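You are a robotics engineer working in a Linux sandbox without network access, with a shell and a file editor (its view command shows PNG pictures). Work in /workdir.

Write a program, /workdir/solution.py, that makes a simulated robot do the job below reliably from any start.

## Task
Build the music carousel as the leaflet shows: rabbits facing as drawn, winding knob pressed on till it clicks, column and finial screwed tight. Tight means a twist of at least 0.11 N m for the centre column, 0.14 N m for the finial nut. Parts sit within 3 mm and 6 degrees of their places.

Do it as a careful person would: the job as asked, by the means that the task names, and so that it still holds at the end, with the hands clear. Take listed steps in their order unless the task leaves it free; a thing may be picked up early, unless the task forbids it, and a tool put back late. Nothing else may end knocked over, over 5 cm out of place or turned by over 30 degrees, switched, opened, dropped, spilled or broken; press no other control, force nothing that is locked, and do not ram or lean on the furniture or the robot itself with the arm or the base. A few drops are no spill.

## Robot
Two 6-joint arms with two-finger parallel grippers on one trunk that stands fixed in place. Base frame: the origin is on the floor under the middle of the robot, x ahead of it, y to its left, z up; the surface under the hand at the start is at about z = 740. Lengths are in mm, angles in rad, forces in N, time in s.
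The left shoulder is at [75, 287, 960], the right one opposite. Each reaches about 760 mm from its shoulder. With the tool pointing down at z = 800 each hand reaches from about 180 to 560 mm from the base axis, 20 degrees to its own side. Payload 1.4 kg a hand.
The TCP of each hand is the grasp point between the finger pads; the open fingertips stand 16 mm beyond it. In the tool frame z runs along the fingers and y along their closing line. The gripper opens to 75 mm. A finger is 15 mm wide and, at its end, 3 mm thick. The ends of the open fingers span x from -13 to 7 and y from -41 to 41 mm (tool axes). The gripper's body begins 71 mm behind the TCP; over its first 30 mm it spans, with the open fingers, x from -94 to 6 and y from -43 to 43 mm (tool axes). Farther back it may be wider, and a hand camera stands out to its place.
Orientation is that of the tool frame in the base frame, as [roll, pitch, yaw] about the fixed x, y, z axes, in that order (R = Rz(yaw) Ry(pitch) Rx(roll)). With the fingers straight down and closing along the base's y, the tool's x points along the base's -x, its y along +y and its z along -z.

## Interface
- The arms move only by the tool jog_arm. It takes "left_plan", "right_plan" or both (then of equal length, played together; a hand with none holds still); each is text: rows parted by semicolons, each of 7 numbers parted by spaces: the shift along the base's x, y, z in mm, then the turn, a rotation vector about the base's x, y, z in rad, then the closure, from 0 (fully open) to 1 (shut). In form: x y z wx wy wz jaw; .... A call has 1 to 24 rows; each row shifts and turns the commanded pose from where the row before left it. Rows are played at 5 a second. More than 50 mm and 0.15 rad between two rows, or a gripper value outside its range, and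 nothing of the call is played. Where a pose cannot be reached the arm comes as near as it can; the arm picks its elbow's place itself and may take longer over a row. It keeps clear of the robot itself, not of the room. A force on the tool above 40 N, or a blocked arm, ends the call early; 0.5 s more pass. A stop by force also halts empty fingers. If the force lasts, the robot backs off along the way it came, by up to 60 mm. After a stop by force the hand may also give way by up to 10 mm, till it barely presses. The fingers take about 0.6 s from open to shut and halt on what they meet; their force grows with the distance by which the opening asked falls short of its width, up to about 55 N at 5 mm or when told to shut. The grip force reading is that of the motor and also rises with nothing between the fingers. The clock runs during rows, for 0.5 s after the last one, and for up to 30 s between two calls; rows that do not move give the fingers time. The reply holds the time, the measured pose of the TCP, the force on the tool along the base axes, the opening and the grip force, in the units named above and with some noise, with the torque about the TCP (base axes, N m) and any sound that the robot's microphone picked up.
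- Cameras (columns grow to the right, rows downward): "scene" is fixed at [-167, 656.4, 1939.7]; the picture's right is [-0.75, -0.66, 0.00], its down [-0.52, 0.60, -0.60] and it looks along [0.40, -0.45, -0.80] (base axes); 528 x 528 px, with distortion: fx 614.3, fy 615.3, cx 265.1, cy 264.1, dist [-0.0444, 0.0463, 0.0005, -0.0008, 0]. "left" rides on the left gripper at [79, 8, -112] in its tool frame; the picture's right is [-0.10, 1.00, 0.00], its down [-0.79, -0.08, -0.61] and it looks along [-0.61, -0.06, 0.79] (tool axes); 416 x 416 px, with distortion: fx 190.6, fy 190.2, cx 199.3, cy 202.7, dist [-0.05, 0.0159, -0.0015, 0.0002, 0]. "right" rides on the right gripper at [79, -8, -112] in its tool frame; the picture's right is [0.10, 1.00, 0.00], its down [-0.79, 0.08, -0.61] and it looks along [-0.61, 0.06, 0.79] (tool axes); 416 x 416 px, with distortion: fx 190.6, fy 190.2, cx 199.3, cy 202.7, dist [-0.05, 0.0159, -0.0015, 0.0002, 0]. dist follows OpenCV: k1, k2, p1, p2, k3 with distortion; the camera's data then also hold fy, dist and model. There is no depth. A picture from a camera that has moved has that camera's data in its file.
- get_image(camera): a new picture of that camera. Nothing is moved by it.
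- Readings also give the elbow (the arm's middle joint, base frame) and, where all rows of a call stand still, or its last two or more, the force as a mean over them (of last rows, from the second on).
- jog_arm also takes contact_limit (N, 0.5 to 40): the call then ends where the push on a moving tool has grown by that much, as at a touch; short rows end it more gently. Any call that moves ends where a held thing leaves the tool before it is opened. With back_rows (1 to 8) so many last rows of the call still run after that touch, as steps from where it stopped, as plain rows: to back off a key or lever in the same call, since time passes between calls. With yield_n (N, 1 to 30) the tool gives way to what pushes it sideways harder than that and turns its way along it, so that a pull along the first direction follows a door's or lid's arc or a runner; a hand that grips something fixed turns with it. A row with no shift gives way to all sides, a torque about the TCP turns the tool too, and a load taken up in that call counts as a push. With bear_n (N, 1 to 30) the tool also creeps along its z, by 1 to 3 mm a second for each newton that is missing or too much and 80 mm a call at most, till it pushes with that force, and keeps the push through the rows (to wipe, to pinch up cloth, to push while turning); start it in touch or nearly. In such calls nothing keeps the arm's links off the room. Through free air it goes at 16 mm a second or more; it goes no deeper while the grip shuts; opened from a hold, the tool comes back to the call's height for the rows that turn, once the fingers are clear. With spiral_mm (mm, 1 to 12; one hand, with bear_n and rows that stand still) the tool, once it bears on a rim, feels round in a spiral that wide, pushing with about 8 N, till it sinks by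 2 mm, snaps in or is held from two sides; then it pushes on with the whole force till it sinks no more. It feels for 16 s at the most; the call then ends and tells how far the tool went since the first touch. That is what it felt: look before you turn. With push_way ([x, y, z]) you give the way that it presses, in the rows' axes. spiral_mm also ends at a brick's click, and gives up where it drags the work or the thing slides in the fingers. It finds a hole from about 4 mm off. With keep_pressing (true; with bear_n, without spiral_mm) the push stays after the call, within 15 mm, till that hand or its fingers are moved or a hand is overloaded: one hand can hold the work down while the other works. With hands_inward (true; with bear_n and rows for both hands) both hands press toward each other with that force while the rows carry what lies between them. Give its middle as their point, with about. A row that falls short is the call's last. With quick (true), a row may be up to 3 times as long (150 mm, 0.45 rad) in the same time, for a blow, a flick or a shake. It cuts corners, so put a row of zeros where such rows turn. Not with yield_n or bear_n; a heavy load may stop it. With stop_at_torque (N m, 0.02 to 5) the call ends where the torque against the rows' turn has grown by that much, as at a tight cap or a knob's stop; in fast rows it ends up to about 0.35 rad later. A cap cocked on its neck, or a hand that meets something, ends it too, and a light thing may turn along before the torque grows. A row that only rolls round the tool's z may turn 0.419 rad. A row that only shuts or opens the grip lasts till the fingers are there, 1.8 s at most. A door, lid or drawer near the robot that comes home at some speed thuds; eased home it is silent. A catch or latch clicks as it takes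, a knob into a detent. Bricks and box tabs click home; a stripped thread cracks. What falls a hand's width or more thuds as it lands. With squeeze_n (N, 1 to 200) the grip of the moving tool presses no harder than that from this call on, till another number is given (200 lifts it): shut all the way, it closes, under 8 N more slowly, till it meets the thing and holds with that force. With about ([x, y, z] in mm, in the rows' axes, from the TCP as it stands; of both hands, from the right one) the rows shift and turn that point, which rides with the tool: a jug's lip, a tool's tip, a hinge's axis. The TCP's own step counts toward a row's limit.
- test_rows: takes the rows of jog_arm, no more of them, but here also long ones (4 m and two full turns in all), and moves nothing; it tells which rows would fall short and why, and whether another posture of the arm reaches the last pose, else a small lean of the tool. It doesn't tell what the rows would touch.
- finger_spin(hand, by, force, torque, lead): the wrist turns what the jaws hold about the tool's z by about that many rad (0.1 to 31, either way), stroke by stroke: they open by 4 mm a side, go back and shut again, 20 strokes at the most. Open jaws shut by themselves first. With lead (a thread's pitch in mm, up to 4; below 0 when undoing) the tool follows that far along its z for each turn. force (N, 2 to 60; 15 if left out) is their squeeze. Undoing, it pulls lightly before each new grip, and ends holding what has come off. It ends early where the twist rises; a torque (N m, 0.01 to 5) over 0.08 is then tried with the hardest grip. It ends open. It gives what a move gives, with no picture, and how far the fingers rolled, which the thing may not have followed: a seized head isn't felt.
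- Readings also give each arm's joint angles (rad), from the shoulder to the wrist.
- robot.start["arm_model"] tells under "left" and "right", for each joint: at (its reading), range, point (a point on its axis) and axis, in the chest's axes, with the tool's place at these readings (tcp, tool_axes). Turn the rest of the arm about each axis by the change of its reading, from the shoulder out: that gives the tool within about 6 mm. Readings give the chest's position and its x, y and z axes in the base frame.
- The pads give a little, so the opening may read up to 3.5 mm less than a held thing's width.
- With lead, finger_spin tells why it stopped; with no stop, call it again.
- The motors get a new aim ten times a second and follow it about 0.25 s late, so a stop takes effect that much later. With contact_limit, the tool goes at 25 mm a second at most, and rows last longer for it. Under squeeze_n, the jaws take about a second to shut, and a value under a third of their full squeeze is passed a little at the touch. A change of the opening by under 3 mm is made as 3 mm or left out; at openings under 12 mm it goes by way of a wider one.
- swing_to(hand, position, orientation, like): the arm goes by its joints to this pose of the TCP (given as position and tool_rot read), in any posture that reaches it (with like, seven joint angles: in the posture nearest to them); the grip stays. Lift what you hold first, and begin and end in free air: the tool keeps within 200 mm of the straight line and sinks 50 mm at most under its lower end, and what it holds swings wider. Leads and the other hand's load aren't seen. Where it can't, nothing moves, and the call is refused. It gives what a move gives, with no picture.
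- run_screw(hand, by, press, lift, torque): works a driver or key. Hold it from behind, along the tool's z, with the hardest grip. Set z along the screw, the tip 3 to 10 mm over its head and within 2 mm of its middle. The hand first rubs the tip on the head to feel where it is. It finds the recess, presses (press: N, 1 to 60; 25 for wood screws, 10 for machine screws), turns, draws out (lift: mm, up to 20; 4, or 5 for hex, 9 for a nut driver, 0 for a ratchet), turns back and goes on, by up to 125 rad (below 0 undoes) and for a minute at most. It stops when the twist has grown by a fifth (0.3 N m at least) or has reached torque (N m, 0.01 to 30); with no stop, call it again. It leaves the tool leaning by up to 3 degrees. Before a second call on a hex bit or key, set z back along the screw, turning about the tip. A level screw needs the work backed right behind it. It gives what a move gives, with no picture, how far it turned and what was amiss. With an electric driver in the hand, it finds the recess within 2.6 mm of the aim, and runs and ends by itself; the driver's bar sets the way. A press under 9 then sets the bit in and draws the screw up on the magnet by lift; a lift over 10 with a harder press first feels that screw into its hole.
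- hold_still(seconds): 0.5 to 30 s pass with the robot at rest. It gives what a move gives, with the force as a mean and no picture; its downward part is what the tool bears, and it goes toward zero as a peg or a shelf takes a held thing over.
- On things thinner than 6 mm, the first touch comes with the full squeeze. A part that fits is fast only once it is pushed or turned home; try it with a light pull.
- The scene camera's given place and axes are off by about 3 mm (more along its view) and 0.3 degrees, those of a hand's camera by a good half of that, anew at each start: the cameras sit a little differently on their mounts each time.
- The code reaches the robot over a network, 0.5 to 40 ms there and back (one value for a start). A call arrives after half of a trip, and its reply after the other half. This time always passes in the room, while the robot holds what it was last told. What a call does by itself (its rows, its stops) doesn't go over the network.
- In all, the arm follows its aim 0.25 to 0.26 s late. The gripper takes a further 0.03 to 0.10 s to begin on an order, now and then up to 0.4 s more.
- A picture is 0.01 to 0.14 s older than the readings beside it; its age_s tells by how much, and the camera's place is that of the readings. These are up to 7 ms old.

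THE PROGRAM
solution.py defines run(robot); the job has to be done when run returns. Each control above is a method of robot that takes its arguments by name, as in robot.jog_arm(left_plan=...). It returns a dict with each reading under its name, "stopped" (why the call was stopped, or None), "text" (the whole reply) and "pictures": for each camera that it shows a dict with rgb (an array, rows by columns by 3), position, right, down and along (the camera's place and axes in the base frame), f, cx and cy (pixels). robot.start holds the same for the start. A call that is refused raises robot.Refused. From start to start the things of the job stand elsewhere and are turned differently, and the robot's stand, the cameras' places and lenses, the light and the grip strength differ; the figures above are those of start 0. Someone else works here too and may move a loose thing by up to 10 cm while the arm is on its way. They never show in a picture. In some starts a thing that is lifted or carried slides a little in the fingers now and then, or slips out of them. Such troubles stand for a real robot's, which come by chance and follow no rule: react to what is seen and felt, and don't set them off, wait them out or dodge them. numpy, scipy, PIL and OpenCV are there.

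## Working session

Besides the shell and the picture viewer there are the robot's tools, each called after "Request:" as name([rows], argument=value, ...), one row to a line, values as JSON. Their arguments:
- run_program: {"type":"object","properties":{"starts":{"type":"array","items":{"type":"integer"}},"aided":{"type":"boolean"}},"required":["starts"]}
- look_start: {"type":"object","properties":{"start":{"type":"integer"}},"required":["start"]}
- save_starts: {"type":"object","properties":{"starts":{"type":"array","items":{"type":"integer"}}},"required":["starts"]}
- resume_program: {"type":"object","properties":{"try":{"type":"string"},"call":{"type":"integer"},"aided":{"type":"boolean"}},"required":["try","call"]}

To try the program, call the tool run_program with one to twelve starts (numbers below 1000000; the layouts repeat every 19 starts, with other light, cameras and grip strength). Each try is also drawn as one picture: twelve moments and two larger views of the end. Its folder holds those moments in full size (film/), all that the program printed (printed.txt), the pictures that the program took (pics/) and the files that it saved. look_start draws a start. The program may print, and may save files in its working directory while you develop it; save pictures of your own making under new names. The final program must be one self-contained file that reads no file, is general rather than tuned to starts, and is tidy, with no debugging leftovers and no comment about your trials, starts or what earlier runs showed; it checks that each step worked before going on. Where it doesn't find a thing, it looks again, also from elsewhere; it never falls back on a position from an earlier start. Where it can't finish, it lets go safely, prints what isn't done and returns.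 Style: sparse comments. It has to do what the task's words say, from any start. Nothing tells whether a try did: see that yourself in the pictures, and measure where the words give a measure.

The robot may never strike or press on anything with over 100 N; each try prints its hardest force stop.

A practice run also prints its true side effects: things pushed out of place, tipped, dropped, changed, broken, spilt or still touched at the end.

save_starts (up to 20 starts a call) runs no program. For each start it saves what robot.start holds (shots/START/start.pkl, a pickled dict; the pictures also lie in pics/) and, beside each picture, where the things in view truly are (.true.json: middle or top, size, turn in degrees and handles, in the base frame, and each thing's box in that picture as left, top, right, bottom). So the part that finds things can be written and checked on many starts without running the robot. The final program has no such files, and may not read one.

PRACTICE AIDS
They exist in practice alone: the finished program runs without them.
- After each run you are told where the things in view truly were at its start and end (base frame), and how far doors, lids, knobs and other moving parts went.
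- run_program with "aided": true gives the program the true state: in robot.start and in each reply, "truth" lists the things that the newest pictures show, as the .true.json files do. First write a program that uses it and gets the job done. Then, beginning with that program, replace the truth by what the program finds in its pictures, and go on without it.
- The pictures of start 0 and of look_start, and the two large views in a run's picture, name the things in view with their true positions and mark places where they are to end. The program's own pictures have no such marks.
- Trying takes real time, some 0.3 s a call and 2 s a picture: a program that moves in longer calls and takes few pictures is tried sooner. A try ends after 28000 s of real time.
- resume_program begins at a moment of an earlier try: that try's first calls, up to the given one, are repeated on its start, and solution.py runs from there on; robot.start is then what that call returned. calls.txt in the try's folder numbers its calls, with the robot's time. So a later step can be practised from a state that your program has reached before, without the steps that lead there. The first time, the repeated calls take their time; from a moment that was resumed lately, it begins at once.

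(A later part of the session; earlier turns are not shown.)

View /workdir/v/a.png

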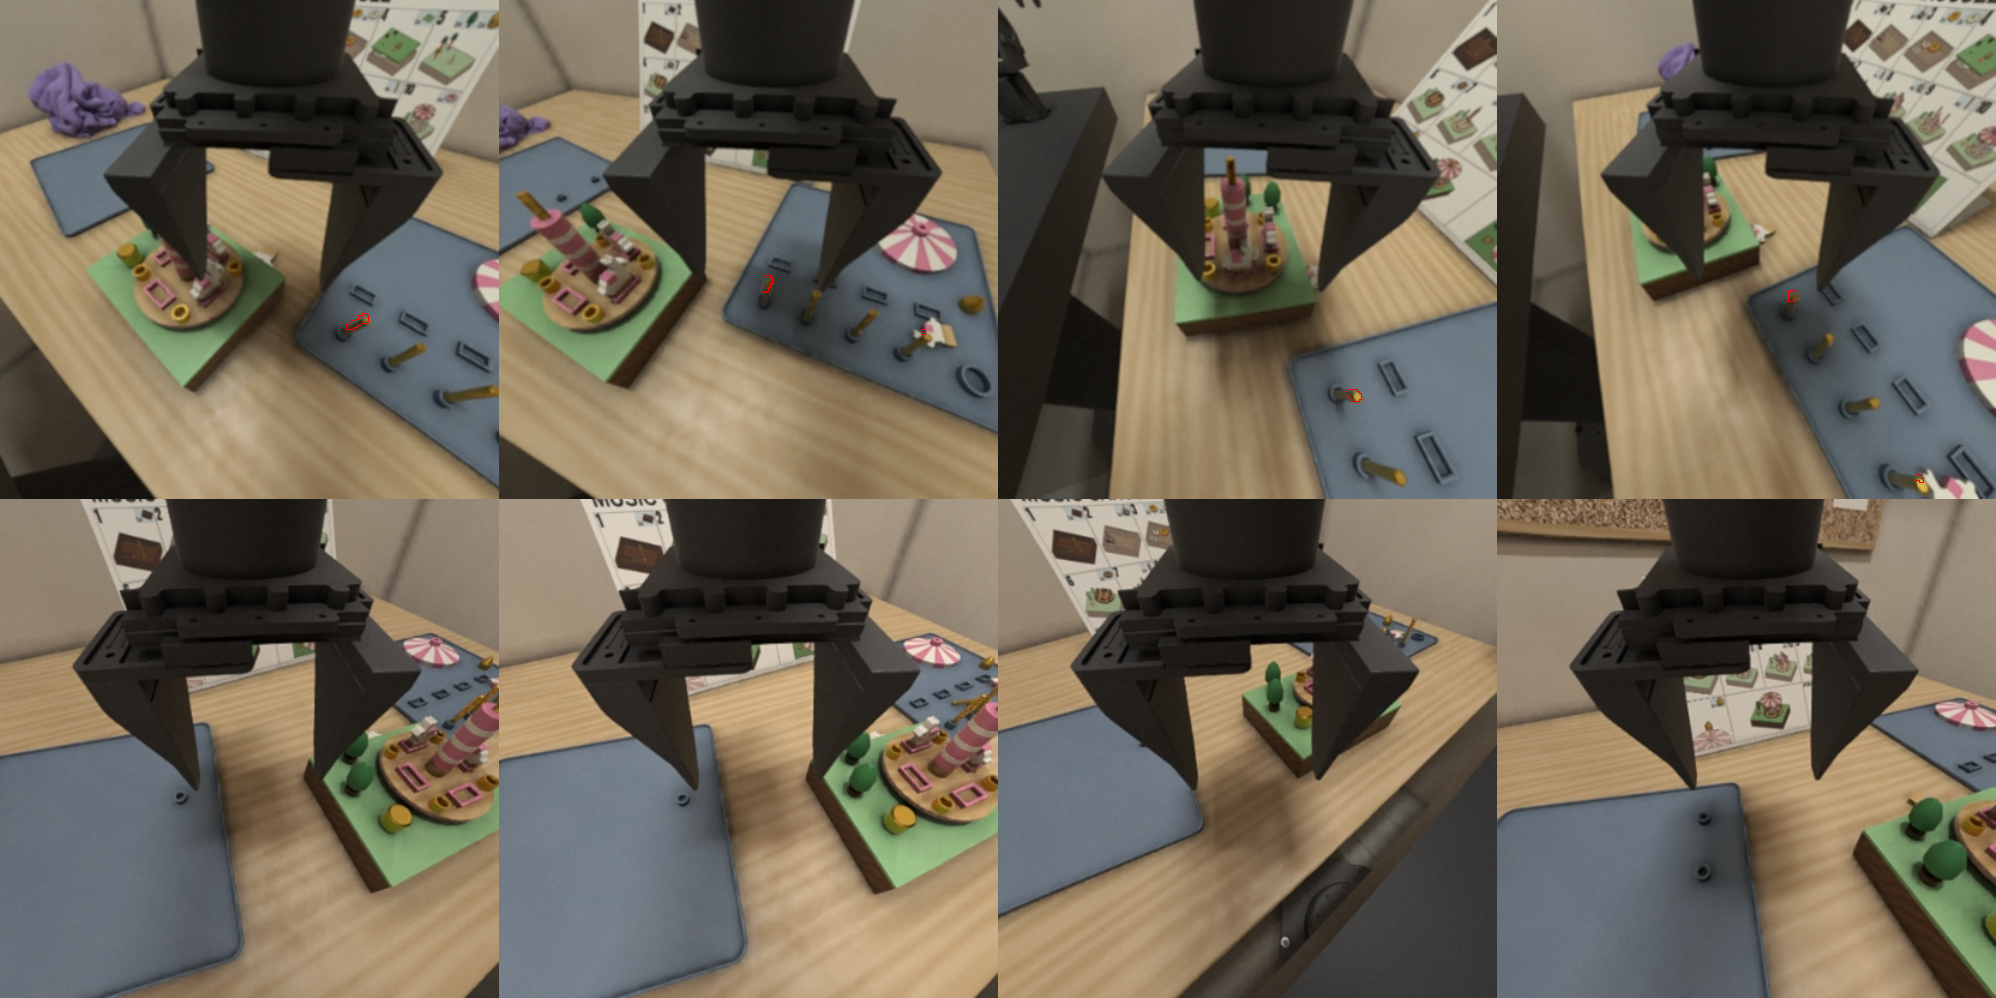

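```bash
cd /workdir && wc -l dev/p*.py && cat dev/p8_job.py
```

```text
   81 dev/p0_head.py
  127 dev/p1_shape.py
  114 dev/p2_parts.py
  136 dev/p3_view.py
   73 dev/p4_kin.py
  184 dev/p5_world.py
  149 dev/p6_find.py
  168 dev/p7_arm.py
  672 dev/p8_job.py
   26 dev/pl.py
   58 dev/pm.py
 1788 total


# ---------------------------------------------------------------- the job

# How a part is held: its width there, where the fingers close, how low their tips go, and how hard they press.
HOLDS = {
    "case": (8, (91, 0), 22, 25),
    "movement": (6, (0, 0), 34, 40), "large gear": (18.4, (0, 0), 5.5, 25), "small gear": (15.8, (0, 0), 5.5, 25),
    "deck": (25.7, SPINDLE, 12.3, 30), "tree": (22.6, (0, 0), 17, 25), "knob": (22.2, (0, 0), 4, 25),
    "turntable": (22, (0, 0), 8, 30), "column": (21.8, (0, 0), 50, 30), "rabbit": (10, (0, 0), 23, 35),
    "pole": (7.2, (0, 0), 50, 50), "canopy": (22.4, (0, 0), 25.5, 30), "finial": (20.6, (0, 0), 2.5, 30),
}
# How a part that lies on its side is held: its width there, and where along its axis.
SIDE_HOLDS = {
    "movement": (6, (45, 36)), "tree": (22.6, (27, 22, 32)), "knob": (22.2, (9,)), "rabbit": (36.5, (23.5,)),
    "column": (21.8, (58, 66, 44, 28, 10)), "pole": (7.2, (54, 61, 44, 33, 20, 8)), "finial": (20.6, (6,)),
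}
# How far above its seat a part first meets it, and above which height it isn't down.
ENTRIES = {
    "movement": (4.6, 2.4), "large gear": (64, 4), "small gear": (14, 4), "deck": (50, 2.8), "tree": (8, 3.5),
    "knob": (12.5, 5), "turntable": (30, 3.5), "column": (8, 4), "rabbit": (7, 3), "pole": (10.4, 4),
    "canopy": (43, 3), "finial": (3, 1.8),
}
TIGHT = {"column": 0.11, "finial": 0.14}
FREE_TURNING = ("tree", "knob", "column", "pole", "finial")
SLIDE = np.array([1, 0.2, 3, 0.5 * DEG, 3 * DEG, 4 * DEG])
CREEP = np.array([0.15, 0.05, 0.15, 0.1 * DEG, 0.35 * DEG, 0.3 * DEG])
Way = namedtuple("Way", "cost arm hold seat", defaults=(np.inf, None, None, None))


def hold_pose(x, y, floor, yaw, tilt):
    """The tool's pose in a part's frame, with the pads' ends on the line x, y and their lowest corner at floor."""
    R = tool_axes(yaw, tilt)
    low = (np.array([(FRONT, 0, 14), (2, 0, TIP), (-4, 0, TIP), (-19, 0, 0)]) @ R.T)[:, 2].min()
    return pose(R, [*((x, y) - (R @ [-1.5, 0, 10])[:2]), floor - low])


def lies(T):
    return lean(T) > 50 * DEG


def widths(kind, T):
    """How wide a part at T is between the fingers, and how wide they open for it."""
    return SIDE_HOLDS[kind][0] + np.array([0, 9]) if lies(T) else HOLDS[kind][0] + np.array([0, 14])


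def holds_for(kind, T):
    """The ways to hold a part that is at T, each with a cost."""
    _, (x, y), floor, _ = HOLDS[kind]
    if kind == "case":
        return [(hold_pose(side * x, y, floor, np.pi / 2, tilt * DEG), (tilt / 15) ** 2 + (y / 50) ** 2)
                for side in (-1, 1) for y in (-40, -20, 0) for tilt in (0, 10, 20, 30)]
    if lies(T):
        holds, (width, places) = [], SIDE_HOLDS[kind]
        heading, lowest = np.arctan2(T[1, 2], T[0, 2]), apply(T, SHAPES[kind].outline)[:, 2].min()
        for place in places:
            x, y, z = apply(T, [0, 0, place])
            for roll in (0, -14, 14) if 20 < width < 30 else (0,):
                frame = inv(T) @ at(x, y, z, heading) @ pose(rot([roll * DEG, 0, 0]), np.zeros(3))
                depth = min(z - lowest - 1, 7 - abs(roll) / 5)
                holds += [(frame @ hold_pose(0, 0, -depth, yaw, tilt * DEG),
                           (tilt / 30) ** 2 + (roll / 8) ** 2 + abs(place - places[0]) / 15)
                          for yaw in (0, np.pi) for tilt in (-38, -32, -15, 0, 14, 25, 34)]
        return holds
    yaws, shifts = ((0, 180), (0, -5, 5)) if kind == "rabbit" else (range(0, 360, 15), (0,))
    return [(hold_pose(x + shift, y, floor, yaw * DEG, tilt * DEG), (tilt / 14) ** 2 + (shift / 8) ** 2)
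            for yaw in yaws for shift in shifts for tilt in range(-28, 43, 7)]


def turned(parent, local, step=30):
    """A seat, turned every way about its axis."""
    return [Thing("seat", parent, local @ at(yaw=turn * DEG)) for turn in range(0, 360, step)]


def heading_of(tool):
    return np.arctan2(-tool[1, 0], -tool[0, 0])


def base_of(arm):
    return np.array([60, -300 * SIDE[arm.hand], 0])


def strain(arm, T, lift):
    """How awkward it is for an arm to be at T and above it."""
    q = np.array([joints(arm.hand, above(T, h)) for h in (0, lift)])
    room = np.minimum(q - LOW, HIGH - q).min(0)
    if room.min() < 0.01:
        return np.inf
    return 12 * (np.maximum(0.37 - room, 0) ** 2).sum() + 0.35 * q[0, 5] ** 2 + q[0, 4] ** 2


class Job:
    def __init__(self, robot):
        self.robot, self.world = robot, World()
        self.arms = [Arm(robot, self.world, hand) for hand in SIDE]
        self.scene = self.world.enrol(Thing("camera", None, View(robot.start["pictures"]["scene"]).given),
                                      spread(3.5, 4, 0.3, 0.3))
        self.parts, self.bodies, self.known, self.origins = {}, [], [], {}
        self.ends = table_ends(self.first_views())

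    def first_views(self):
        return [(view, view.given) for view in map(View, self.robot.start["pictures"].values())]

    # -------- moving about

    def nearest(self, spot):
        return min(self.arms, key=lambda arm: norm((spot - base_of(arm))[:2]))

    def travel(self, arm, T, margin=18):
        """Goes to T over whatever stands between."""
        P, start = gripper_points(max(arm.opening, 75 * (1 - arm.jaw))), arm.pose()
        if arm.held:
            P = np.vstack([P, apply(arm.held.local, arm.held.shape.outline)])
        for height in np.arange(min(start[2, 3], T[2, 3]), 1060, 12):
            ends = [above(end, max(height - end[2, 3], 0)) for end in (start, T)]
            a, b = (reach(arm.hand, end, PADS) for end in ends)
            count = int(norm(start[:3, 3] - T[:3, 3]) / 20 + np.abs(a - b).max() / 0.3) + 2
            if all(self.world.clearance(apply(forward(arm.hand, a + (b - a) * u), P), [arm.held]) > margin
                   for u in np.linspace(0, 1, count)):
                break
        up = arm.straight(start, ends[0], 20) if height > start[2, 3] + 1 else []
        down = arm.straight(ends[1], T, 16) if height > T[2, 3] + 1 else []
        arm.follow(up + arm.arc(a, b) + down)

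    def park(self, arm):
        """Draws an arm in and turns it aside, but not past the table's end."""
        fits = [a for a in np.arange(0, 1.5, 0.05) if 285 * np.sin(a) + 48 * np.cos(a) < self.ends[arm.hand] - 340]
        heading = -SIDE[arm.hand] * max(fits, default=0)
        T = pose(tool_axes(heading, 0), base_of(arm) + [175 * np.cos(heading), 175 * np.sin(heading), 985])
        if norm(gap(T, arm.pose())[:3]) > 25:
            self.travel(arm, T)

    def settle(self, arm, goal, point, within, pace=6.0):
        """Moves till a point of the tool lies where goal() wants it, going by the readings."""
        for _ in range(3):
            arm.line(goal(), pace, point)
            miss = apply(goal(), point) - apply(arm.pose(), point)
            log("  settle", miss)
            if norm(miss * [1, 1, 0.4]) < within:
                break
        if norm(miss) > 12:
            raise Trouble(f"the {arm.hand} arm doesn't get to where it should")

    def align(self, arm, goal, point, within, tries=3):
        """The same, going by pictures."""
        for _ in range(tries):
            self.settle(arm, goal, point, 0.8 * within)
            self.look(arm)
            miss = apply(goal(), point) - apply(arm.pose(), point)
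            log("align", miss)
            if norm(miss * [1, 1, 0.4]) < within:
                break

    # -------- seeing

    def look(self, arm):
        """Takes a picture, and follows what has been pushed aside or has slid in the fingers."""
        view = arm.look()
        sight = (view, arm.camera, arm.gripper)
        for body in self.bodies:
            shown, seen = self.world.matched(body)
            if body.parent is None and shown > 150 and seen < 0.45 * shown:
                log("poor", body.kind, shown, seen)
                if not self.world.recheck(*sight, body, spread(5, yaw=4), 1.4) and seen < 0.25 * shown:
                    self.world.recheck(*sight, body, spread(30, yaw=12), 2)
        if arm.held and arm.held.seen < 0.4:
            self.world.recheck(*sight, arm.held, SLIDE, 1.8, 0.55, PADS)
        return view

    def overview(self):
        for arm in self.arms:
            self.park(arm)
        return View(self.robot.get_image(camera="scene")["pictures"]["scene"])

    def survey(self):
        for name in ("case", *LAYOUT):
            body = self.world.enrol(Thing(name, None, at(z=TABLE)), np.zeros(6))
            self.bodies.append(body)
            for kind, x, y in LAYOUT.get(name, ()):
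                part = self.world.enrol(Thing(kind, body, at(x, y, 5)), spread(0.4, yaw=0.5))
                self.parts.setdefault(kind, []).append(part)
        self.case = self.bodies[0]
        log("ends", self.ends)
        view = self.overview()
        for body in self.bodies:
            self.find(body, view, self.first_views())

    def fits(self, body, view, camera, screens, cameras, sigma):
        """Whether a picture bears out where the pictures of cameras put the case or a tray."""
        saved = self.world.save()
        self.world.put(body, None, locate(self.world.family(body), cameras), sigma)
        self.world.observe(view, camera, self.world.family(body), screens)
        shown, seen = self.world.matched(body)
        log("located", body.kind, body.local[:2, 3], yaw_of(body.local) / DEG, shown, seen)
        if seen > 0.55 * shown + 10:
            return True
        self.world.restore(saved)
        return False

    def find(self, body, view, others):
        """Finds the case or a tray in the scene camera's picture, or else looks for it with the hands."""
        scene = [(view, self.scene.pose())]
        if (self.fits(body, view, self.scene, (), scene, spread(10, yaw=3))
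                or self.fits(body, view, self.scene, (), scene + others, spread(20, yaw=7))):
            return
        guess = locate(self.world.family(body), scene + others)[:3, 3]
        for spot in (guess, *([500, y, TABLE] for y in (0, -300, 300, -600))):
            arm = self.nearest(spot)
            if abs(spot[1]) < self.ends[arm.hand] - 150:
                self.ready(arm, spot)
                self.travel(arm, self.viewpoint(arm, spot, 0, 0.3, 1000))
                view = arm.look()
                if self.fits(body, view, arm.camera, arm.gripper, [(view, arm.camera.pose())], spread(14, yaw=5)):
                    return
        raise Trouble(f"the {body.kind} can't be found")

    def viewpoint(self, arm, spot, turn=0.0, tilt=0.0, z=950):
        base = base_of(arm)
        heading = np.arctan2(*(spot - base)[1::-1])
        wanted = norm((spot - base)[:2]) - 50
        out = np.clip(wanted, 190, 400)
        tilt += np.clip((wanted - out) / 250, 0, 0.4)
        T = pose(tool_axes(heading + turn, tilt), base + [out * np.cos(heading), out * np.sin(heading), z])
        while self.world.clearance(apply(T, gripper_points(75))) < 25:
            T = above(T, 10)
        return T

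    def beside(self, arm, part):
        """A pose from which a part shows from another side than now."""
        T = above(arm.pose(), 15)
        pivot = at(*part.pose()[:3, 3])
        ways = [pivot @ at(yaw=turn) @ inv(pivot) @ T for turn in (-0.9, -0.6, 0.6, 0.9)] + [T]
        return min(ways, key=lambda U: min(strain(arm, U, 0), 50) + 20 * (U is T))

    def ready(self, arm, spot):
        """Clears the way for an arm. At its first use it views the kit from three sides, which shows its errors."""
        for other in self.arms:
            if other is not arm:
                self.park(other)
        if arm not in self.known:
            for turn, tilt, z in ((0, 0, 950), (0.5, 0.25, 930), (-0.5, 0.1, 910)):
                self.travel(arm, self.viewpoint(arm, spot, turn, tilt, z))
                arm.look(calibrate=True)
            self.known.append(arm)

    def present(self, arm, view, part):
        evidence = Comparison(view, arm.camera.pose(), self.world.things + arm.gripper, part).evidence(part.pose())
        return evidence.mean() if len(evidence) > 8 else 0.0

    # -------- taking hold

    def choose(self, part, start, seats, rise):
        """The arm, hold and seat that are easiest to reach at both ends and leave the gripper clear."""
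        def crowding(T, hold, P):
            room = min(self.world.clearance(apply(above(T @ hold, h), P), [part]) for h in (3 * lies(T), 15))
            return 3 * max(4 - room, 0) + 0.05 * max(12 - room, 0) if room > 0.5 else np.inf
        best, (width, opening) = Way(), widths(part.kind, start)
        wide, narrow = gripper_points(opening), gripper_points(width + 6)
        firsts = [Way(cost + strain(arm, start @ hold, 25 if lies(start) else 60), arm, hold)
                  for hold, cost in holds_for(part.kind, start) for arm in self.arms]
        for cost, arm, hold, _ in sorted(firsts, key=lambda way: way.cost):
            if cost >= best.cost:
                break
            ways = [Way(cost + 1.5 * strain(arm, seat.pose() @ hold, rise), arm, hold, seat) for seat in seats]
            ways = sorted((way for way in ways if way.cost < best.cost), key=lambda way: way.cost)
            tight = crowding(start, hold, wide) if ways else 0
            for way in ways:
                if way.cost + tight < best.cost:
                    total = way.cost + max(tight, crowding(way.seat.pose(), hold, narrow))
                    best = way._replace(cost=total) if total < best.cost else best
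        return best

    def take(self, arm, part, hold):
        def goal(height=0.0):
            return above(part.pose() @ hold, height)
        width, opening = widths(part.kind, part.pose())
        outline = apply(part.pose(), part.shape.outline) - goal()[:3, 3]
        clear = outline[np.hypot(*outline.T[:2]) < 50, 2].max() + TIP
        self.ready(arm, part.pose()[:3, 3])
        arm.jaw = 1 - opening / 75
        self.travel(arm, goal(clear + 30))
        self.world.loosen(part, spread(1, yaw=1))
        view = self.look(arm)
        log("seen", part.kind, part.seen, part.shown, self.present(arm, view, part))
        if part.seen < 0.4 and not self.world.recheck(view, arm.camera, arm.gripper, part, spread(6, yaw=10), 1.6):
            if self.present(arm, view, part) < (0.3 if part.seen < 0.15 else 0):
                raise Trouble(f"the {part.kind} isn't where it was")
        if strain(arm, goal(), 10) == np.inf:
            raise Trouble(f"the {part.kind} is out of reach")
        self.settle(arm, lambda: goal(clear + 4), PADS, 3.5, 10)
        self.align(arm, lambda: goal(0.5), PADS, 1.4)
        arm.grip(0, HOLDS[part.kind][3])
        if abs(arm.opening - width + 1) > 3:
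            raise Trouble(f"the {part.kind} isn't between the fingers")
        self.world.loosen(part, spread(0.7, tilt=1 if part.kind == "pole" else 0.2, yaw=1))
< truncated lines 309-392 >
...       point, deep = apply(part.local, nose), max(level - 10, -1.5)
            self.align(arm, lambda: goal(level + 4, *aim), point, 0.9)
            arm.line(goal(deep, *aim), 1.7, point)
            log("entered", miss(), "level", level)
            if miss()[2] > max(level - 4, down / 2):
                arm.touching, deep = True, max(miss()[2] - 6, -4)
                arm.follow([(arm.solve(goal(deep, 3 * np.cos(a), 3 * np.sin(a)), point), np.zeros(6))
                            for a in np.arange(12) * np.pi / 4] + [(arm.solve(goal(deep), point), np.zeros(6))])
                arm.touching = False
                log("jiggled", miss())
            if deep > -1.5 and miss()[2] < level - 3.5:
                arm.line(goal(-1.5), 4, point, push=1)
            self.world.loosen(part, CREEP, PADS)
            self.look(arm)
            log("down", miss(), part.seen)
            if miss()[2] < down and norm(miss()[:2]) < 4:
                return
            level = min(miss()[2] + 2, entry) if down < miss()[2] and norm(miss()[:2]) < 4 else entry
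            self.world.loosen(part, SLIDE / 4, PADS)
            arm.line(above(arm.pose(), level + 4 - miss()[2]), 4, point)
        raise Trouble(f"the {part.kind} doesn't go in")

    def press_home(self, arm):
        T, point = arm.pose(), arm.held.local[:3, 3]
        arm.grip(0, 60)
        arm.touching = True
        for force in (9, 15, 21, 26, 30, 33):
            if not arm.clicked:
                arm.line(T, 2, point, push=force, rest=2)
                log("press", force, gap(arm.pose(), T)[:3], arm.force())
        arm.relax()

    def leave(self, arm, seat, down):
        """Lets go, and checks that the part has stayed in its seat."""
        part, local = arm.held, upright(seat.local)
        self.release(arm, seat.parent, local, spread(0.5, down / 2, 1.5, 2.5))
        arm.line(above(arm.pose(), 45), 9)
        view = self.look(arm)
        if part.seen < 0.5:
            log("aside", part.seen, part.shown, self.present(arm, view, part))
            self.travel(arm, self.beside(arm, part))
            view = self.look(arm)
        if part.seen < 0.5:
            self.world.recheck(view, arm.camera, arm.gripper, part, spread(2.5, 4, 6, 8), 1.5, 0.5)
        off = gap(part.local, local)
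        log("placed", part.kind, off * [1, 1, 1, 57, 57, 57], part.seen, part.shown, self.present(arm, view, part))
        if part.seen < 0.4 and part.seen + self.present(arm, view, part) < 0.4:
            raise Trouble(f"the {part.kind} has left its seat")
        ray = unit(part.pose()[:3, 3] - arm.camera.pose()[:3, 3]) @ seat.parent.pose()[:3, :3]
        if off[2] > down + 0.5 or norm(np.cross(off[:3], ray)) > 3.5 or lean(part.local) > 7 * DEG:
            raise Trouble(f"the {part.kind} isn't down in its seat")
        if part.kind == "turntable" and abs(off[5]) > 4 * DEG:
            raise Trouble("the turntable is turned")
        self.world.put(part, seat.parent, local, spread(0.5, 0.4, 1.5 if part.kind == "pole" else 0.5, 2.5))
        self.world.observe(view, arm.camera, [part], arm.gripper)

    def mount(self, part, parent, local):
        entry, down = ENTRIES[part.kind]
        seats = turned(parent, local, 30 if part.kind in FREE_TURNING else 360)
        if lies(part.pose()) and part.kind not in ("knob", "finial"):
            self.put_by(part, self.plan(part, self.stands(part), 30))
        way = self.plan(part, seats, entry + 20)
        self.carry(part, way, entry)
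        self.insert(way.arm, way.seat, entry, down)
        if part.kind == "knob":
            self.press_home(way.arm)
        self.leave(way.arm, way.seat, down)
        if part.kind == "knob" and not way.arm.clicked:
            raise Trouble("the knob hasn't clicked")

    def screw_on(self, part, parent, local):
        now = inv(parent.pose()) @ part.pose()
        off = now[:3, 3] - local[:3, 3]
        if norm(off[:2]) < 2.5 and -9 < off[2] < 2.5 and lean(now) < 7 * DEG:
            self.world.put(part, parent, above(local, off[2]), spread(0.5, 1, 0.5))
        else:
            self.mount(part, parent, local)
        self.tighten(part)

    def tighten(self, part):
        """Turns a part clockwise, stroke by stroke, till the fingers slip on it at more than the twist asked for."""
        width, floor = HOLDS[part.kind][0], {"column": 50, "finial": 3.5}[part.kind]
        arm = self.nearest(part.pose()[:3, 3])
        self.ready(arm, part.pose()[:3, 3])
        heading = np.arctan2(*(part.pose()[:3, 3] - base_of(arm))[1::-1])
        squeeze, idle = 30, None

        def grasp(turn, height=0.0):
            return pose(tool_axes(heading - turn, 0), apply(part.pose(), [0, 0, floor + TIP + height]))

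        def stroke(a, b, push=0.0):
            load = np.array([0, 0, -push, 0, 0, 0])
            turns = np.linspace(a, b, int(abs(b - a) / 0.143) + 2)[1:]
            return [(reach(arm.hand, grasp(turn), PADS), load) for turn in turns]
        arm.jaw = 1 - (width + 14) / 75
        self.travel(arm, grasp(-1.65, 45))
        for count in range(20):
            self.align(arm, lambda: grasp(-1.65), PADS, 1.3, 2)
            arm.grip(0, squeeze)
            log("stroke", count, arm.opening, part.local[:3, 3], part.seen)
            if abs(arm.opening - width + 1) > 3:
                raise Trouble(f"the {part.kind} isn't between the fingers")
            arm.touching, turn = True, -1.65
            while turn < 1.3:
                free = arm.follow(stroke(turn, 1.6, 1), 1, stop_at_torque=0.17)
                turn = wrap(heading - heading_of(arm.pose()))
                log("turned", turn, free, arm.reply[arm.hand + "_moment"], (arm.pose() - grasp(turn))[:3, 3])
                if idle is None:
                    idle = np.clip(arm.twist(), 0.03, 0.08)
                    log("idle", idle)
                if free and arm.reply[arm.hand + "_moment"][2] < idle + 0.08:
                    break
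                for _ in range(4):
                    arm.follow(stroke(turn, turn + 0.05) + stroke(turn + 0.05, turn + 0.1))
                    turn, twist = turn + 0.1, arm.twist()
                    log("twist", twist, squeeze, arm.reply[arm.hand + "_grasp_force"])
                    if twist > idle + 0.02 + 1.15 * TIGHT[part.kind]:
                        arm.relax()
                        arm.grip(width + 14)
                        arm.line(above(arm.pose(), 45), 9)
                        self.world.loosen(self.case, spread(2, yaw=3))
                        self.look(arm)
                        log("tight", part.local[:3, 3], part.seen)
                        return
                    if twist < idle + 0.05:
                        break
                    squeeze += 9
                    arm.grip(0, squeeze)
            arm.relax()
            arm.grip(width + 14)
            self.world.loosen(part, spread(0.1, 0.7, 0.3))
            arm.follow(stroke(turn, -1.65))
        raise Trouble(f"the {part.kind} doesn't come tight")

    # -------- putting things right

    def free_spots(self, part):
        """The free pieces of the trays, the handiest first."""
        disc = np.array([(u * np.cos(a), u * np.sin(a), 12) for a in np.arange(16) * np.pi / 8
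                         for u in np.linspace(5, part.shape.ball[1] + 8, 5)])
        spots = [(tray, at(x, y, 5)) for tray in self.bodies[1:] for x in range(-100, 101, 25)
                 for y in range(-90, 91, 30)]

        def effort(tray, spot):
            places = (tray.pose() @ spot)[:3, 3], part.pose()[:3, 3]
            return min(sum(norm((place - base_of(arm))[:2]) for place in places) for arm in self.arms)
        found = []
        for tray, spot in sorted(spots, key=lambda s: effort(*s)):
            if (all(other is not tray or norm(U - spot) > 60 for other, U in found) and len(found) < 5
                    and self.world.clearance(apply(tray.pose() @ spot, disc), [part]) > 5):
                found.append((tray, spot))
        return found

    def stands(self, part):
        """Where a part can be stood upright: in an empty cup, or on a free piece of a tray."""
        spots = [(tray, at(x, y, 5)) for tray in self.bodies[1:] for kind, x, y in LAYOUT[tray.kind] if kind == part.kind
                 and self.world.clearance(apply(tray.pose(), [[x, y, 25]]), [part]) > 3]
        if part.kind not in ("tree", "pole"):
            spots = self.free_spots(part)
        return [seat for tray, spot in spots for seat in turned(tray, spot, 30)]

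    def plan(self, part, seats, rise):
        """The way to carry a part to one of the seats. Where that helps, the part is first put down turned."""
        direct = self.choose(part, part.pose(), seats, rise)
        best, T = Way(direct.cost - 4), pose(part.pose()[:3, :3], np.zeros(3))
        T[:3, 3] = -np.r_[apply(T, part.shape.ball[0])[:2], apply(T, part.shape.outline)[:, 2].min()]
        for tray, spot in self.free_spots(part) if direct.cost > 14 else ():
            for stand in turned(tray, spot, 30):
                stand.local = stand.local @ T
                first = self.choose(part, part.pose(), [stand], 30)
                if first.cost < best.cost:
                    total = first.cost + self.choose(part, stand.pose(), seats, rise).cost
                    best = first._replace(cost=total) if total < best.cost else best
            if best.cost < 18:
                break
        if best.arm:
            self.put_by(part, best)
            direct = self.choose(part, part.pose(), seats, rise)
        if not direct.arm:
            raise Trouble(f"there is no way to carry the {part.kind}")
        return direct

    def put_by(self, part, way):
        self.carry(part, way, 12)
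        self.put_down(way.arm, way.seat)
        arm = way.arm
        arm.line(above(arm.pose(), 45), 9)
        self.look(arm)

    def put_down(self, arm, seat):
        try:
            self.insert(arm, seat, 13, 3)
        finally:
            if arm.held:
                self.release(arm, seat.parent, seat.local, spread(2, 0.5, 1, 4))

    def back_off(self, arm):
        """Lifts a hand away. What it still holds goes back to where it came from."""
        arm.touching = False
        if arm.held is self.case:
            self.set_down_case(arm)
        elif arm.held:
            arm.line(above(arm.pose(), 15), 5)
            origin = self.origins[arm.held]
            self.travel(arm, above(origin.pose() @ inv(arm.held.local), 32))
            self.look(arm)
            self.put_down(arm, origin)
        elif arm.jaw == 1:
            arm.grip(arm.opening + 10)
        if self.world.clearance(apply(arm.pose(), gripper_points(arm.opening))) < 30:
            arm.line(above(arm.pose(), 50), 9)

    def sighted(self, arm, view, part, T):
        """Whether a part that a picture seems to show at T is borne out from two more sides."""
        saved, middle = self.world.save(), apply(T, part.shape.ball[0])
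        self.world.put(part, None, T, spread(4, 2, 4, 6), middle)
        self.world.observe(view, arm.camera, [part], arm.gripper)
        for turn in (0.6, -0.6):
            self.travel(arm, self.viewpoint(arm, middle, turn, 0, middle[2] + 75))
            self.world.loosen(part, spread(1.5, 1, 2, 3), apply(part.pose(), part.shape.ball[0]))
            view = self.look(arm)
            log("sighted", part.kind, part.pose()[:3, 3], lean(part.pose()) / DEG, part.seen, part.shown,
                self.present(arm, view, part))
            if part.seen + self.present(arm, view, part) < 0.5:
                self.world.restore(saved)
                return False
        return True

    def seek(self, part):
        """Looks for a part: where it was last and where it came from, then farther and farther off."""
        last = part.pose()
        near = [last[:3, 3], self.origins.get(part, part).pose()[:3, 3]]
        ys = [body.pose()[1, 3] for body in self.bodies]
        far = [np.array([x, y, TABLE]) for x in (290, 430, 560) for y in np.arange(min(ys) - 130, max(ys) + 160, 150)]
        far.sort(key=lambda spot: sum(norm(spot - place) for place in near))
        self.world.put(part, None, at(), np.zeros(6))
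        for turn, spot in [(turn, spot) for turn in (0, 0.7) for spot in near] + [(0, spot) for spot in far]:
            arm = self.nearest(spot)
            if abs(spot[1]) < self.ends[arm.hand] - 100:
                self.ready(arm, spot)
                arm.jaw = 0.0
                self.travel(arm, self.viewpoint(arm, spot, turn, 0, 900))
                view = self.look(arm)
                comparison = Comparison(view, arm.camera.pose(), self.world.things + arm.gripper, part)
                T = comparison.likeliest(last, part.kind in SIDE_HOLDS)
                if T is not None and self.sighted(arm, view, part, T):
                    return
        self.world.put(part, None, last, np.zeros(6))
        raise Trouble(f"the {part.kind} can't be found")

    def recover(self, part):
        """Frees the hands, and finds the case, the trays and the part anew."""
        for arm in self.arms:
            self.back_off(arm)
        view = self.overview()
        for body in self.bodies:
            self.world.observe(view, self.scene, self.world.family(body))
            shown, seen = self.world.matched(body)
            log("check", body.kind, shown, seen)
            if seen < 0.4 * shown + 10:
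                self.find(body, view, [])
        if part is not self.case:
            self.seek(part)

    def attempt(self, step, part, *place):
        for tries in range(5):
            try:
                if tries:
                    self.recover(part)
                return step(part, *place)
            except Trouble as trouble:
                log("TROUBLE", trouble)
                if tries == 4:
                    raise

    def steps(self):
        P = self.parts
        case, deck, table, canopy = self.case, P["deck"][0], P["turntable"][0], P["canopy"][0]
        yield self.draw_case, (case,)
        yield self.mount, (P["movement"][0], case, at(*SHAFT, 8))
        yield self.mount, (P["large gear"][0], case, at(*SPINDLE, 26))
        yield self.mount, (P["small gear"][0], case, at(*PIN, 26))
        yield self.mount, (deck, case, at(0, 0, 38))
        for tree, place in zip(P["tree"], TREES):
            yield self.mount, (tree, deck, at(*place, 11))
        yield self.mount, (P["knob"][0], deck, at(*SHAFT, 14))
        yield self.mount, (table, deck, at(*SPINDLE, 22))
        yield self.screw_on, (P["column"][0], table, at(z=22))
        for rabbit, saddle in zip(P["rabbit"], SADDLES):
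            yield self.mount, (rabbit, table, saddle @ pose(rot([4 * DEG, 0, 0]), [0, 0, 6]))
        for pole, socket in zip(P["pole"], SOCKETS):
            yield self.mount, (pole, table, socket @ at(z=6))
        yield self.mount, (canopy, table, at(z=70))
        yield self.screw_on, (P["finial"][0], canopy, at(z=41.5))
```

```bash
cd /workdir && cat dev/p6_find.py && cat dev/build.py
```

```text
# ---------------------------------------------------------------- finding things

CELL = 4.0
GRID = np.stack(np.meshgrid(np.arange(100, 860, CELL), np.arange(-1050, 1050, CELL), indexing="ij"), -1)


def tints(rgb):
    """Log red and log blue against green, and log brightness."""
    c = np.log(np.asarray(rgb, np.float32) + 6)
    return np.stack([c[..., 0] - c[..., 1], c[..., 2] - c[..., 1], c.mean(-1)], -1)


def materials(t):
    """How much each pixel looks like the table, a tray, the deck and the case."""
    kinds = ((PINE, (0.07, 0.1, 0.5)), (BLUE, (0.1, 0.13, 0.7)), (GREEN, (0.15, 0.2, 0.6)),
             (np.multiply(WALNUT, 0.8), (0.13, 0.2, 0.5)))
    return [np.exp(-0.5 * (((t - tints(c)) / width) ** 2).sum(-1) ** 2 / 4).astype(np.float32) for c, width in kinds]


def table_map(view, camera, height):
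    """The materials that a picture shows over the grid, at a height above the table."""
    P = apply(inv(camera), np.dstack([GRID, np.full(GRID.shape[:2], TABLE + height)]))
    uv = view.project(P)
    shown = view.inside(uv, 1) & (P[..., 2] > 0.6 * np.hypot(P[..., 0], P[..., 1]))
    t = tints(sample(view.rgb, uv))
    wood = shown & (GRID[..., 0] > 210) & (t[..., 0] - t[..., 1] > 0.33) & (t[..., 2] > np.median(t[shown, 2]) - 0.3)
    if wood.sum() < 200:
        return np.zeros((4, *shown.shape), np.float32)
    return np.array(materials(t - np.median(t[wood], 0) + tints(PINE))) * shown


def table_ends(cameras):
    """How far to each side the table is seen to reach. Beyond that there may be a wall."""
    shown = np.max([table_map(view, camera, 0).sum(0) for view, camera in cameras], 0)
    near = (GRID[:, 0, 0] > 220) & (GRID[:, 0, 0] < 560)
    ys = np.r_[0, GRID[0, :, 1][(shown[near] > 0.8).mean(0) > 0.3]]
    return {"left": ys.max(), "right": -ys.min()}


def locate(family, cameras):
    """The pose at which the case or a tray, with its load, best fits the pictures."""
    items = [(t.shape, at(z=TABLE) @ inv(family[0].pose()) @ t.pose()) for t in family]
    kinds = [t.kind for t in family]
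    height, half = (8, 60) if kinds[0] != "case" else (45 if "deck" in kinds else 20, 34)
    maps = np.mean([table_map(view, camera, height) for view, camera in cameras], 0)
    u = np.arange(-half, half + 1) * CELL
    X, Y = np.meshgrid(u, u, indexing="ij")
    rays = unit(np.c_[X.ravel(), Y.ravel(), np.full(X.size, -5000.0)])
    _, colour, who = trace(items, at(z=TABLE + 5000), rays)
    body = (who >= 0).reshape(X.shape).astype(np.uint8)
    near = cv2.dilate(body, np.ones((9, 9))) > 0
    drawn = np.array(materials(tints(colour).reshape(*X.shape, 3))) * near
    stencils = (2 * drawn - drawn.sum(0)).astype(np.float32)
    best = (-np.inf, None)
    for yaw in np.arange(-140, -39, 3.0):
        turn = cv2.getRotationMatrix2D((half, half), yaw, 1)
        fit = sum(cv2.matchTemplate(m, cv2.warpAffine(s, turn, X.shape), cv2.TM_CCORR) for m, s in zip(maps, stencils))
        i, j = np.unravel_index(fit.argmax(), fit.shape)
        if fit[i, j] > best[0]:
            best = fit[i, j], at(*GRID[i + half, j + half], TABLE, yaw * DEG)
    return best[1]


class Comparison:
    """A picture held against how the known things would look without one of them."""
    WIDTH = np.array([0.14, 0.2, 0.5])

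    def __init__(self, view, camera, things, part):
        self.view, self.camera, self.shape = view, camera, part.shape
        things = [thing for thing in things if thing is not part]
        self.uv = np.stack(np.meshgrid(*(np.arange(1, n - 1, 1.5) for n in view.size)), -1)
        self.rays = view.rays(self.uv.reshape(-1, 2))
        self.far, self.behind, who = trace([(t.shape, t.pose()) for t in things], camera, self.rays)
        self.hits = apply(camera, self.rays * self.far[:, None])
        on_table = (self.hits[:, 0] > 205) & ((self.hits[:, 0] < 660) | (who >= 0))
        plain = np.array([t.kind not in ("canopy", "finger", "palm") for t in things] + [True])[who]
        self.valid = (self.far < 500) & on_table & plain
        self.tints = tints(sample(view.rgb, self.uv).reshape(-1, 3))
        if self.valid.any():
            self.tints -= np.median((self.tints - tints(self.behind))[self.valid], 0)
        self.unlike = self.distance(slice(None), self.behind)

    def distance(self, pixels, colour):
        return np.linalg.norm((self.tints[pixels] - tints(colour)) / self.WIDTH, axis=1)

    def evidence(self, T):
        """From -1 to 1 for each pixel that the part would cover at T: whether it looks like the part."""
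        middle, radius = self.shape.ball
        o = apply(inv(self.camera) @ T, middle)
        i = np.nonzero(o @ o - (self.rays @ o) ** 2 < radius ** 2)[0]
        far, colour, who = trace([(self.shape, T)], self.camera, self.rays[i])
        shown = (who == 0) & (far < self.far[i])
        i, colour = i[shown], colour[shown]
        like = np.minimum(self.distance(i, colour), self.distance(i, 0.75 * colour + 0.25 * self.behind[i]))
        return np.clip(np.minimum(self.unlike[i], 3) - like, -1, self.valid[i])

    def mask(self):
        """The pixels that have one of the part's colours and that nothing known explains."""
        colours = {tuple(c[6:]) for c in self.shape.cones} | {tuple(c) for _, c in self.shape.hulls}
        like = np.min([self.distance(slice(None), share * 0.85 * np.array(c) + (1 - share) * self.behind)
                       for c in colours for share in (1, 0.75)], 0)
        behind = self.behind.reshape(*self.uv.shape[:2], 3)
        unlike = np.min([self.distance(slice(None), np.roll(behind, (i, j), (0, 1)).reshape(-1, 3))
                         for i in (-1, 0, 1) for j in (-1, 0, 1)], 0)
        mask = self.valid & (like < 2) & (unlike > like + 0.5)
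        return cv2.morphologyEx(mask.reshape(behind.shape[:2]).astype(np.uint8), cv2.MORPH_OPEN, np.ones((2, 2)))

    def patches(self):
        """For each patch of the mask: the ray to it, the height behind it and its area."""
        count, labels = cv2.connectedComponents(cv2.dilate(self.mask(), np.ones((3, 3))))
        for k in range(1, count):
            i = np.nonzero(labels.ravel() == k)[0]
            area = ((1.5 * self.far[i] / self.view.f[0]) ** 2 * self.rays[i, 2] ** 3).sum()
            yield self.camera[:3, :3] @ unit(self.rays[i].mean(0)), np.percentile(self.hits[i, 2], 40), area

    def polished(self, T, pivot, ways, steps):
        """T, nudged about a pivot along the ways for as long as that fits better, with its merit."""
        score = self.evidence(T).sum()
        for step in steps:
            centre = at(*apply(T, pivot))
            tries = [centre @ nudged(at(), sign * step * way) @ inv(centre) @ T for way in ways for sign in (-1, 1)]
            score, T = max([(score, T)] + [(self.evidence(U).sum(), U) for U in tries], key=lambda g: g[0])
        return score, T

    def resting(self, ray, floor, heading, topples):
        """The pose, standing or lying, in which the part best explains a patch, with its merit."""
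        eye, (middle, radius) = self.camera[:3, 3], self.shape.ball
        guesses = []
        for tip in (0, 0.5, -0.5) if topples else (0,):
            for yaw in np.arange(0, 360, 15) * DEG:
                R = rot([0, 0, heading + yaw]) @ rot([tip * np.pi, 0, 0])
                centre = eye + ray * (floor - ((self.shape.outline - middle) @ R[2]).min() - eye[2]) / ray[2]
                T = pose(R, centre - R @ middle)
                guesses.append((self.evidence(T).sum(), 0.95 if tip else 0.95 + 0.05 * np.cos(yaw), T))
        ways, results = np.diag([radius, radius, 0, 0, 0, 1])[[0, 1, 5]], []
        for _, handicap, T in sorted(guesses, key=lambda g: -g[0] * g[1])[:6]:
            score, T = self.polished(T, middle, ways, (0.3, 0.15, 0.15, 0.07, 0.04))
            results.append((score * handicap, T))
        return max(results, key=lambda g: g[0])

    def guesses(self, places, topples):
        """Where the picture may show the part, with the merits: near one of the places, or on a patch."""
        patches = sorted(self.patches(), key=lambda patch: -patch[2])[:4]
        found = [self.resting(ray, floor, yaw_of(places[0]), topples) for ray, floor, _ in patches]
        ways = np.diag([15, 15, 0, 1, 1, 0])[[0, 1, 3, 4]]
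        found += [self.polished(T, np.zeros(3), ways, (0.15, 0.1, 0.05, 0.03)) for T in places]
        return sorted((g for g in found if g[0] > 8 and self.evidence(g[1]).mean() > 0.25), key=lambda g: -g[0])
# build.py [last=K] [from=RUN:STEP] [extra=file] | final
import sys,glob,re
a=dict(x.split('=',1) if '=' in x else (x,1) for x in sys.argv[1:]); cfg={}
src=''.join(open(f).read() for f in sorted(glob.glob('/workdir/dev/p[0-9]_*.py')))
if 'last' in a: cfg['last']=int(a['last'])
if 'extra' in a: cfg['extra']=open(a['extra']).read()
if 'pre' in a: cfg['pre']=open(a['pre']).read()
if 'from' in a:
    r,k=a['from'].split(':'); f=glob.glob('/workdir/runs/%s*/ck%02d_*.pkl'%(r,int(k)))[0]
    cfg.update(ck=f,first=int(k),call=int(f[:-4].split('_')[-1])); print('resume',f.split('/')[-2],'call',cfg['call'])
if 'drop' in a: cfg['drop']=a['drop']
if 'call' in a: cfg['call']=int(a['call'])
if 'first' in a: cfg['first']=int(a['first'])
if 'final' in a:
    import ast
    drop=set()
    for n in ast.walk(ast.parse(src)):
        if isinstance(n,ast.Expr) and isinstance(n.value,ast.Call) and getattr(n.value.func,'id','')=='log': drop|=set(range(n.lineno,n.end_lineno+1))
    src=''.join(l for i,l in enumerate(src.splitlines(True),1) if i not in drop)
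else: src+=open('/workdir/dev/devhook.py').read().replace('@CFG@',repr(cfg))
compile(src,'s','exec'); open('/workdir/solution.py','w').write(src)
```

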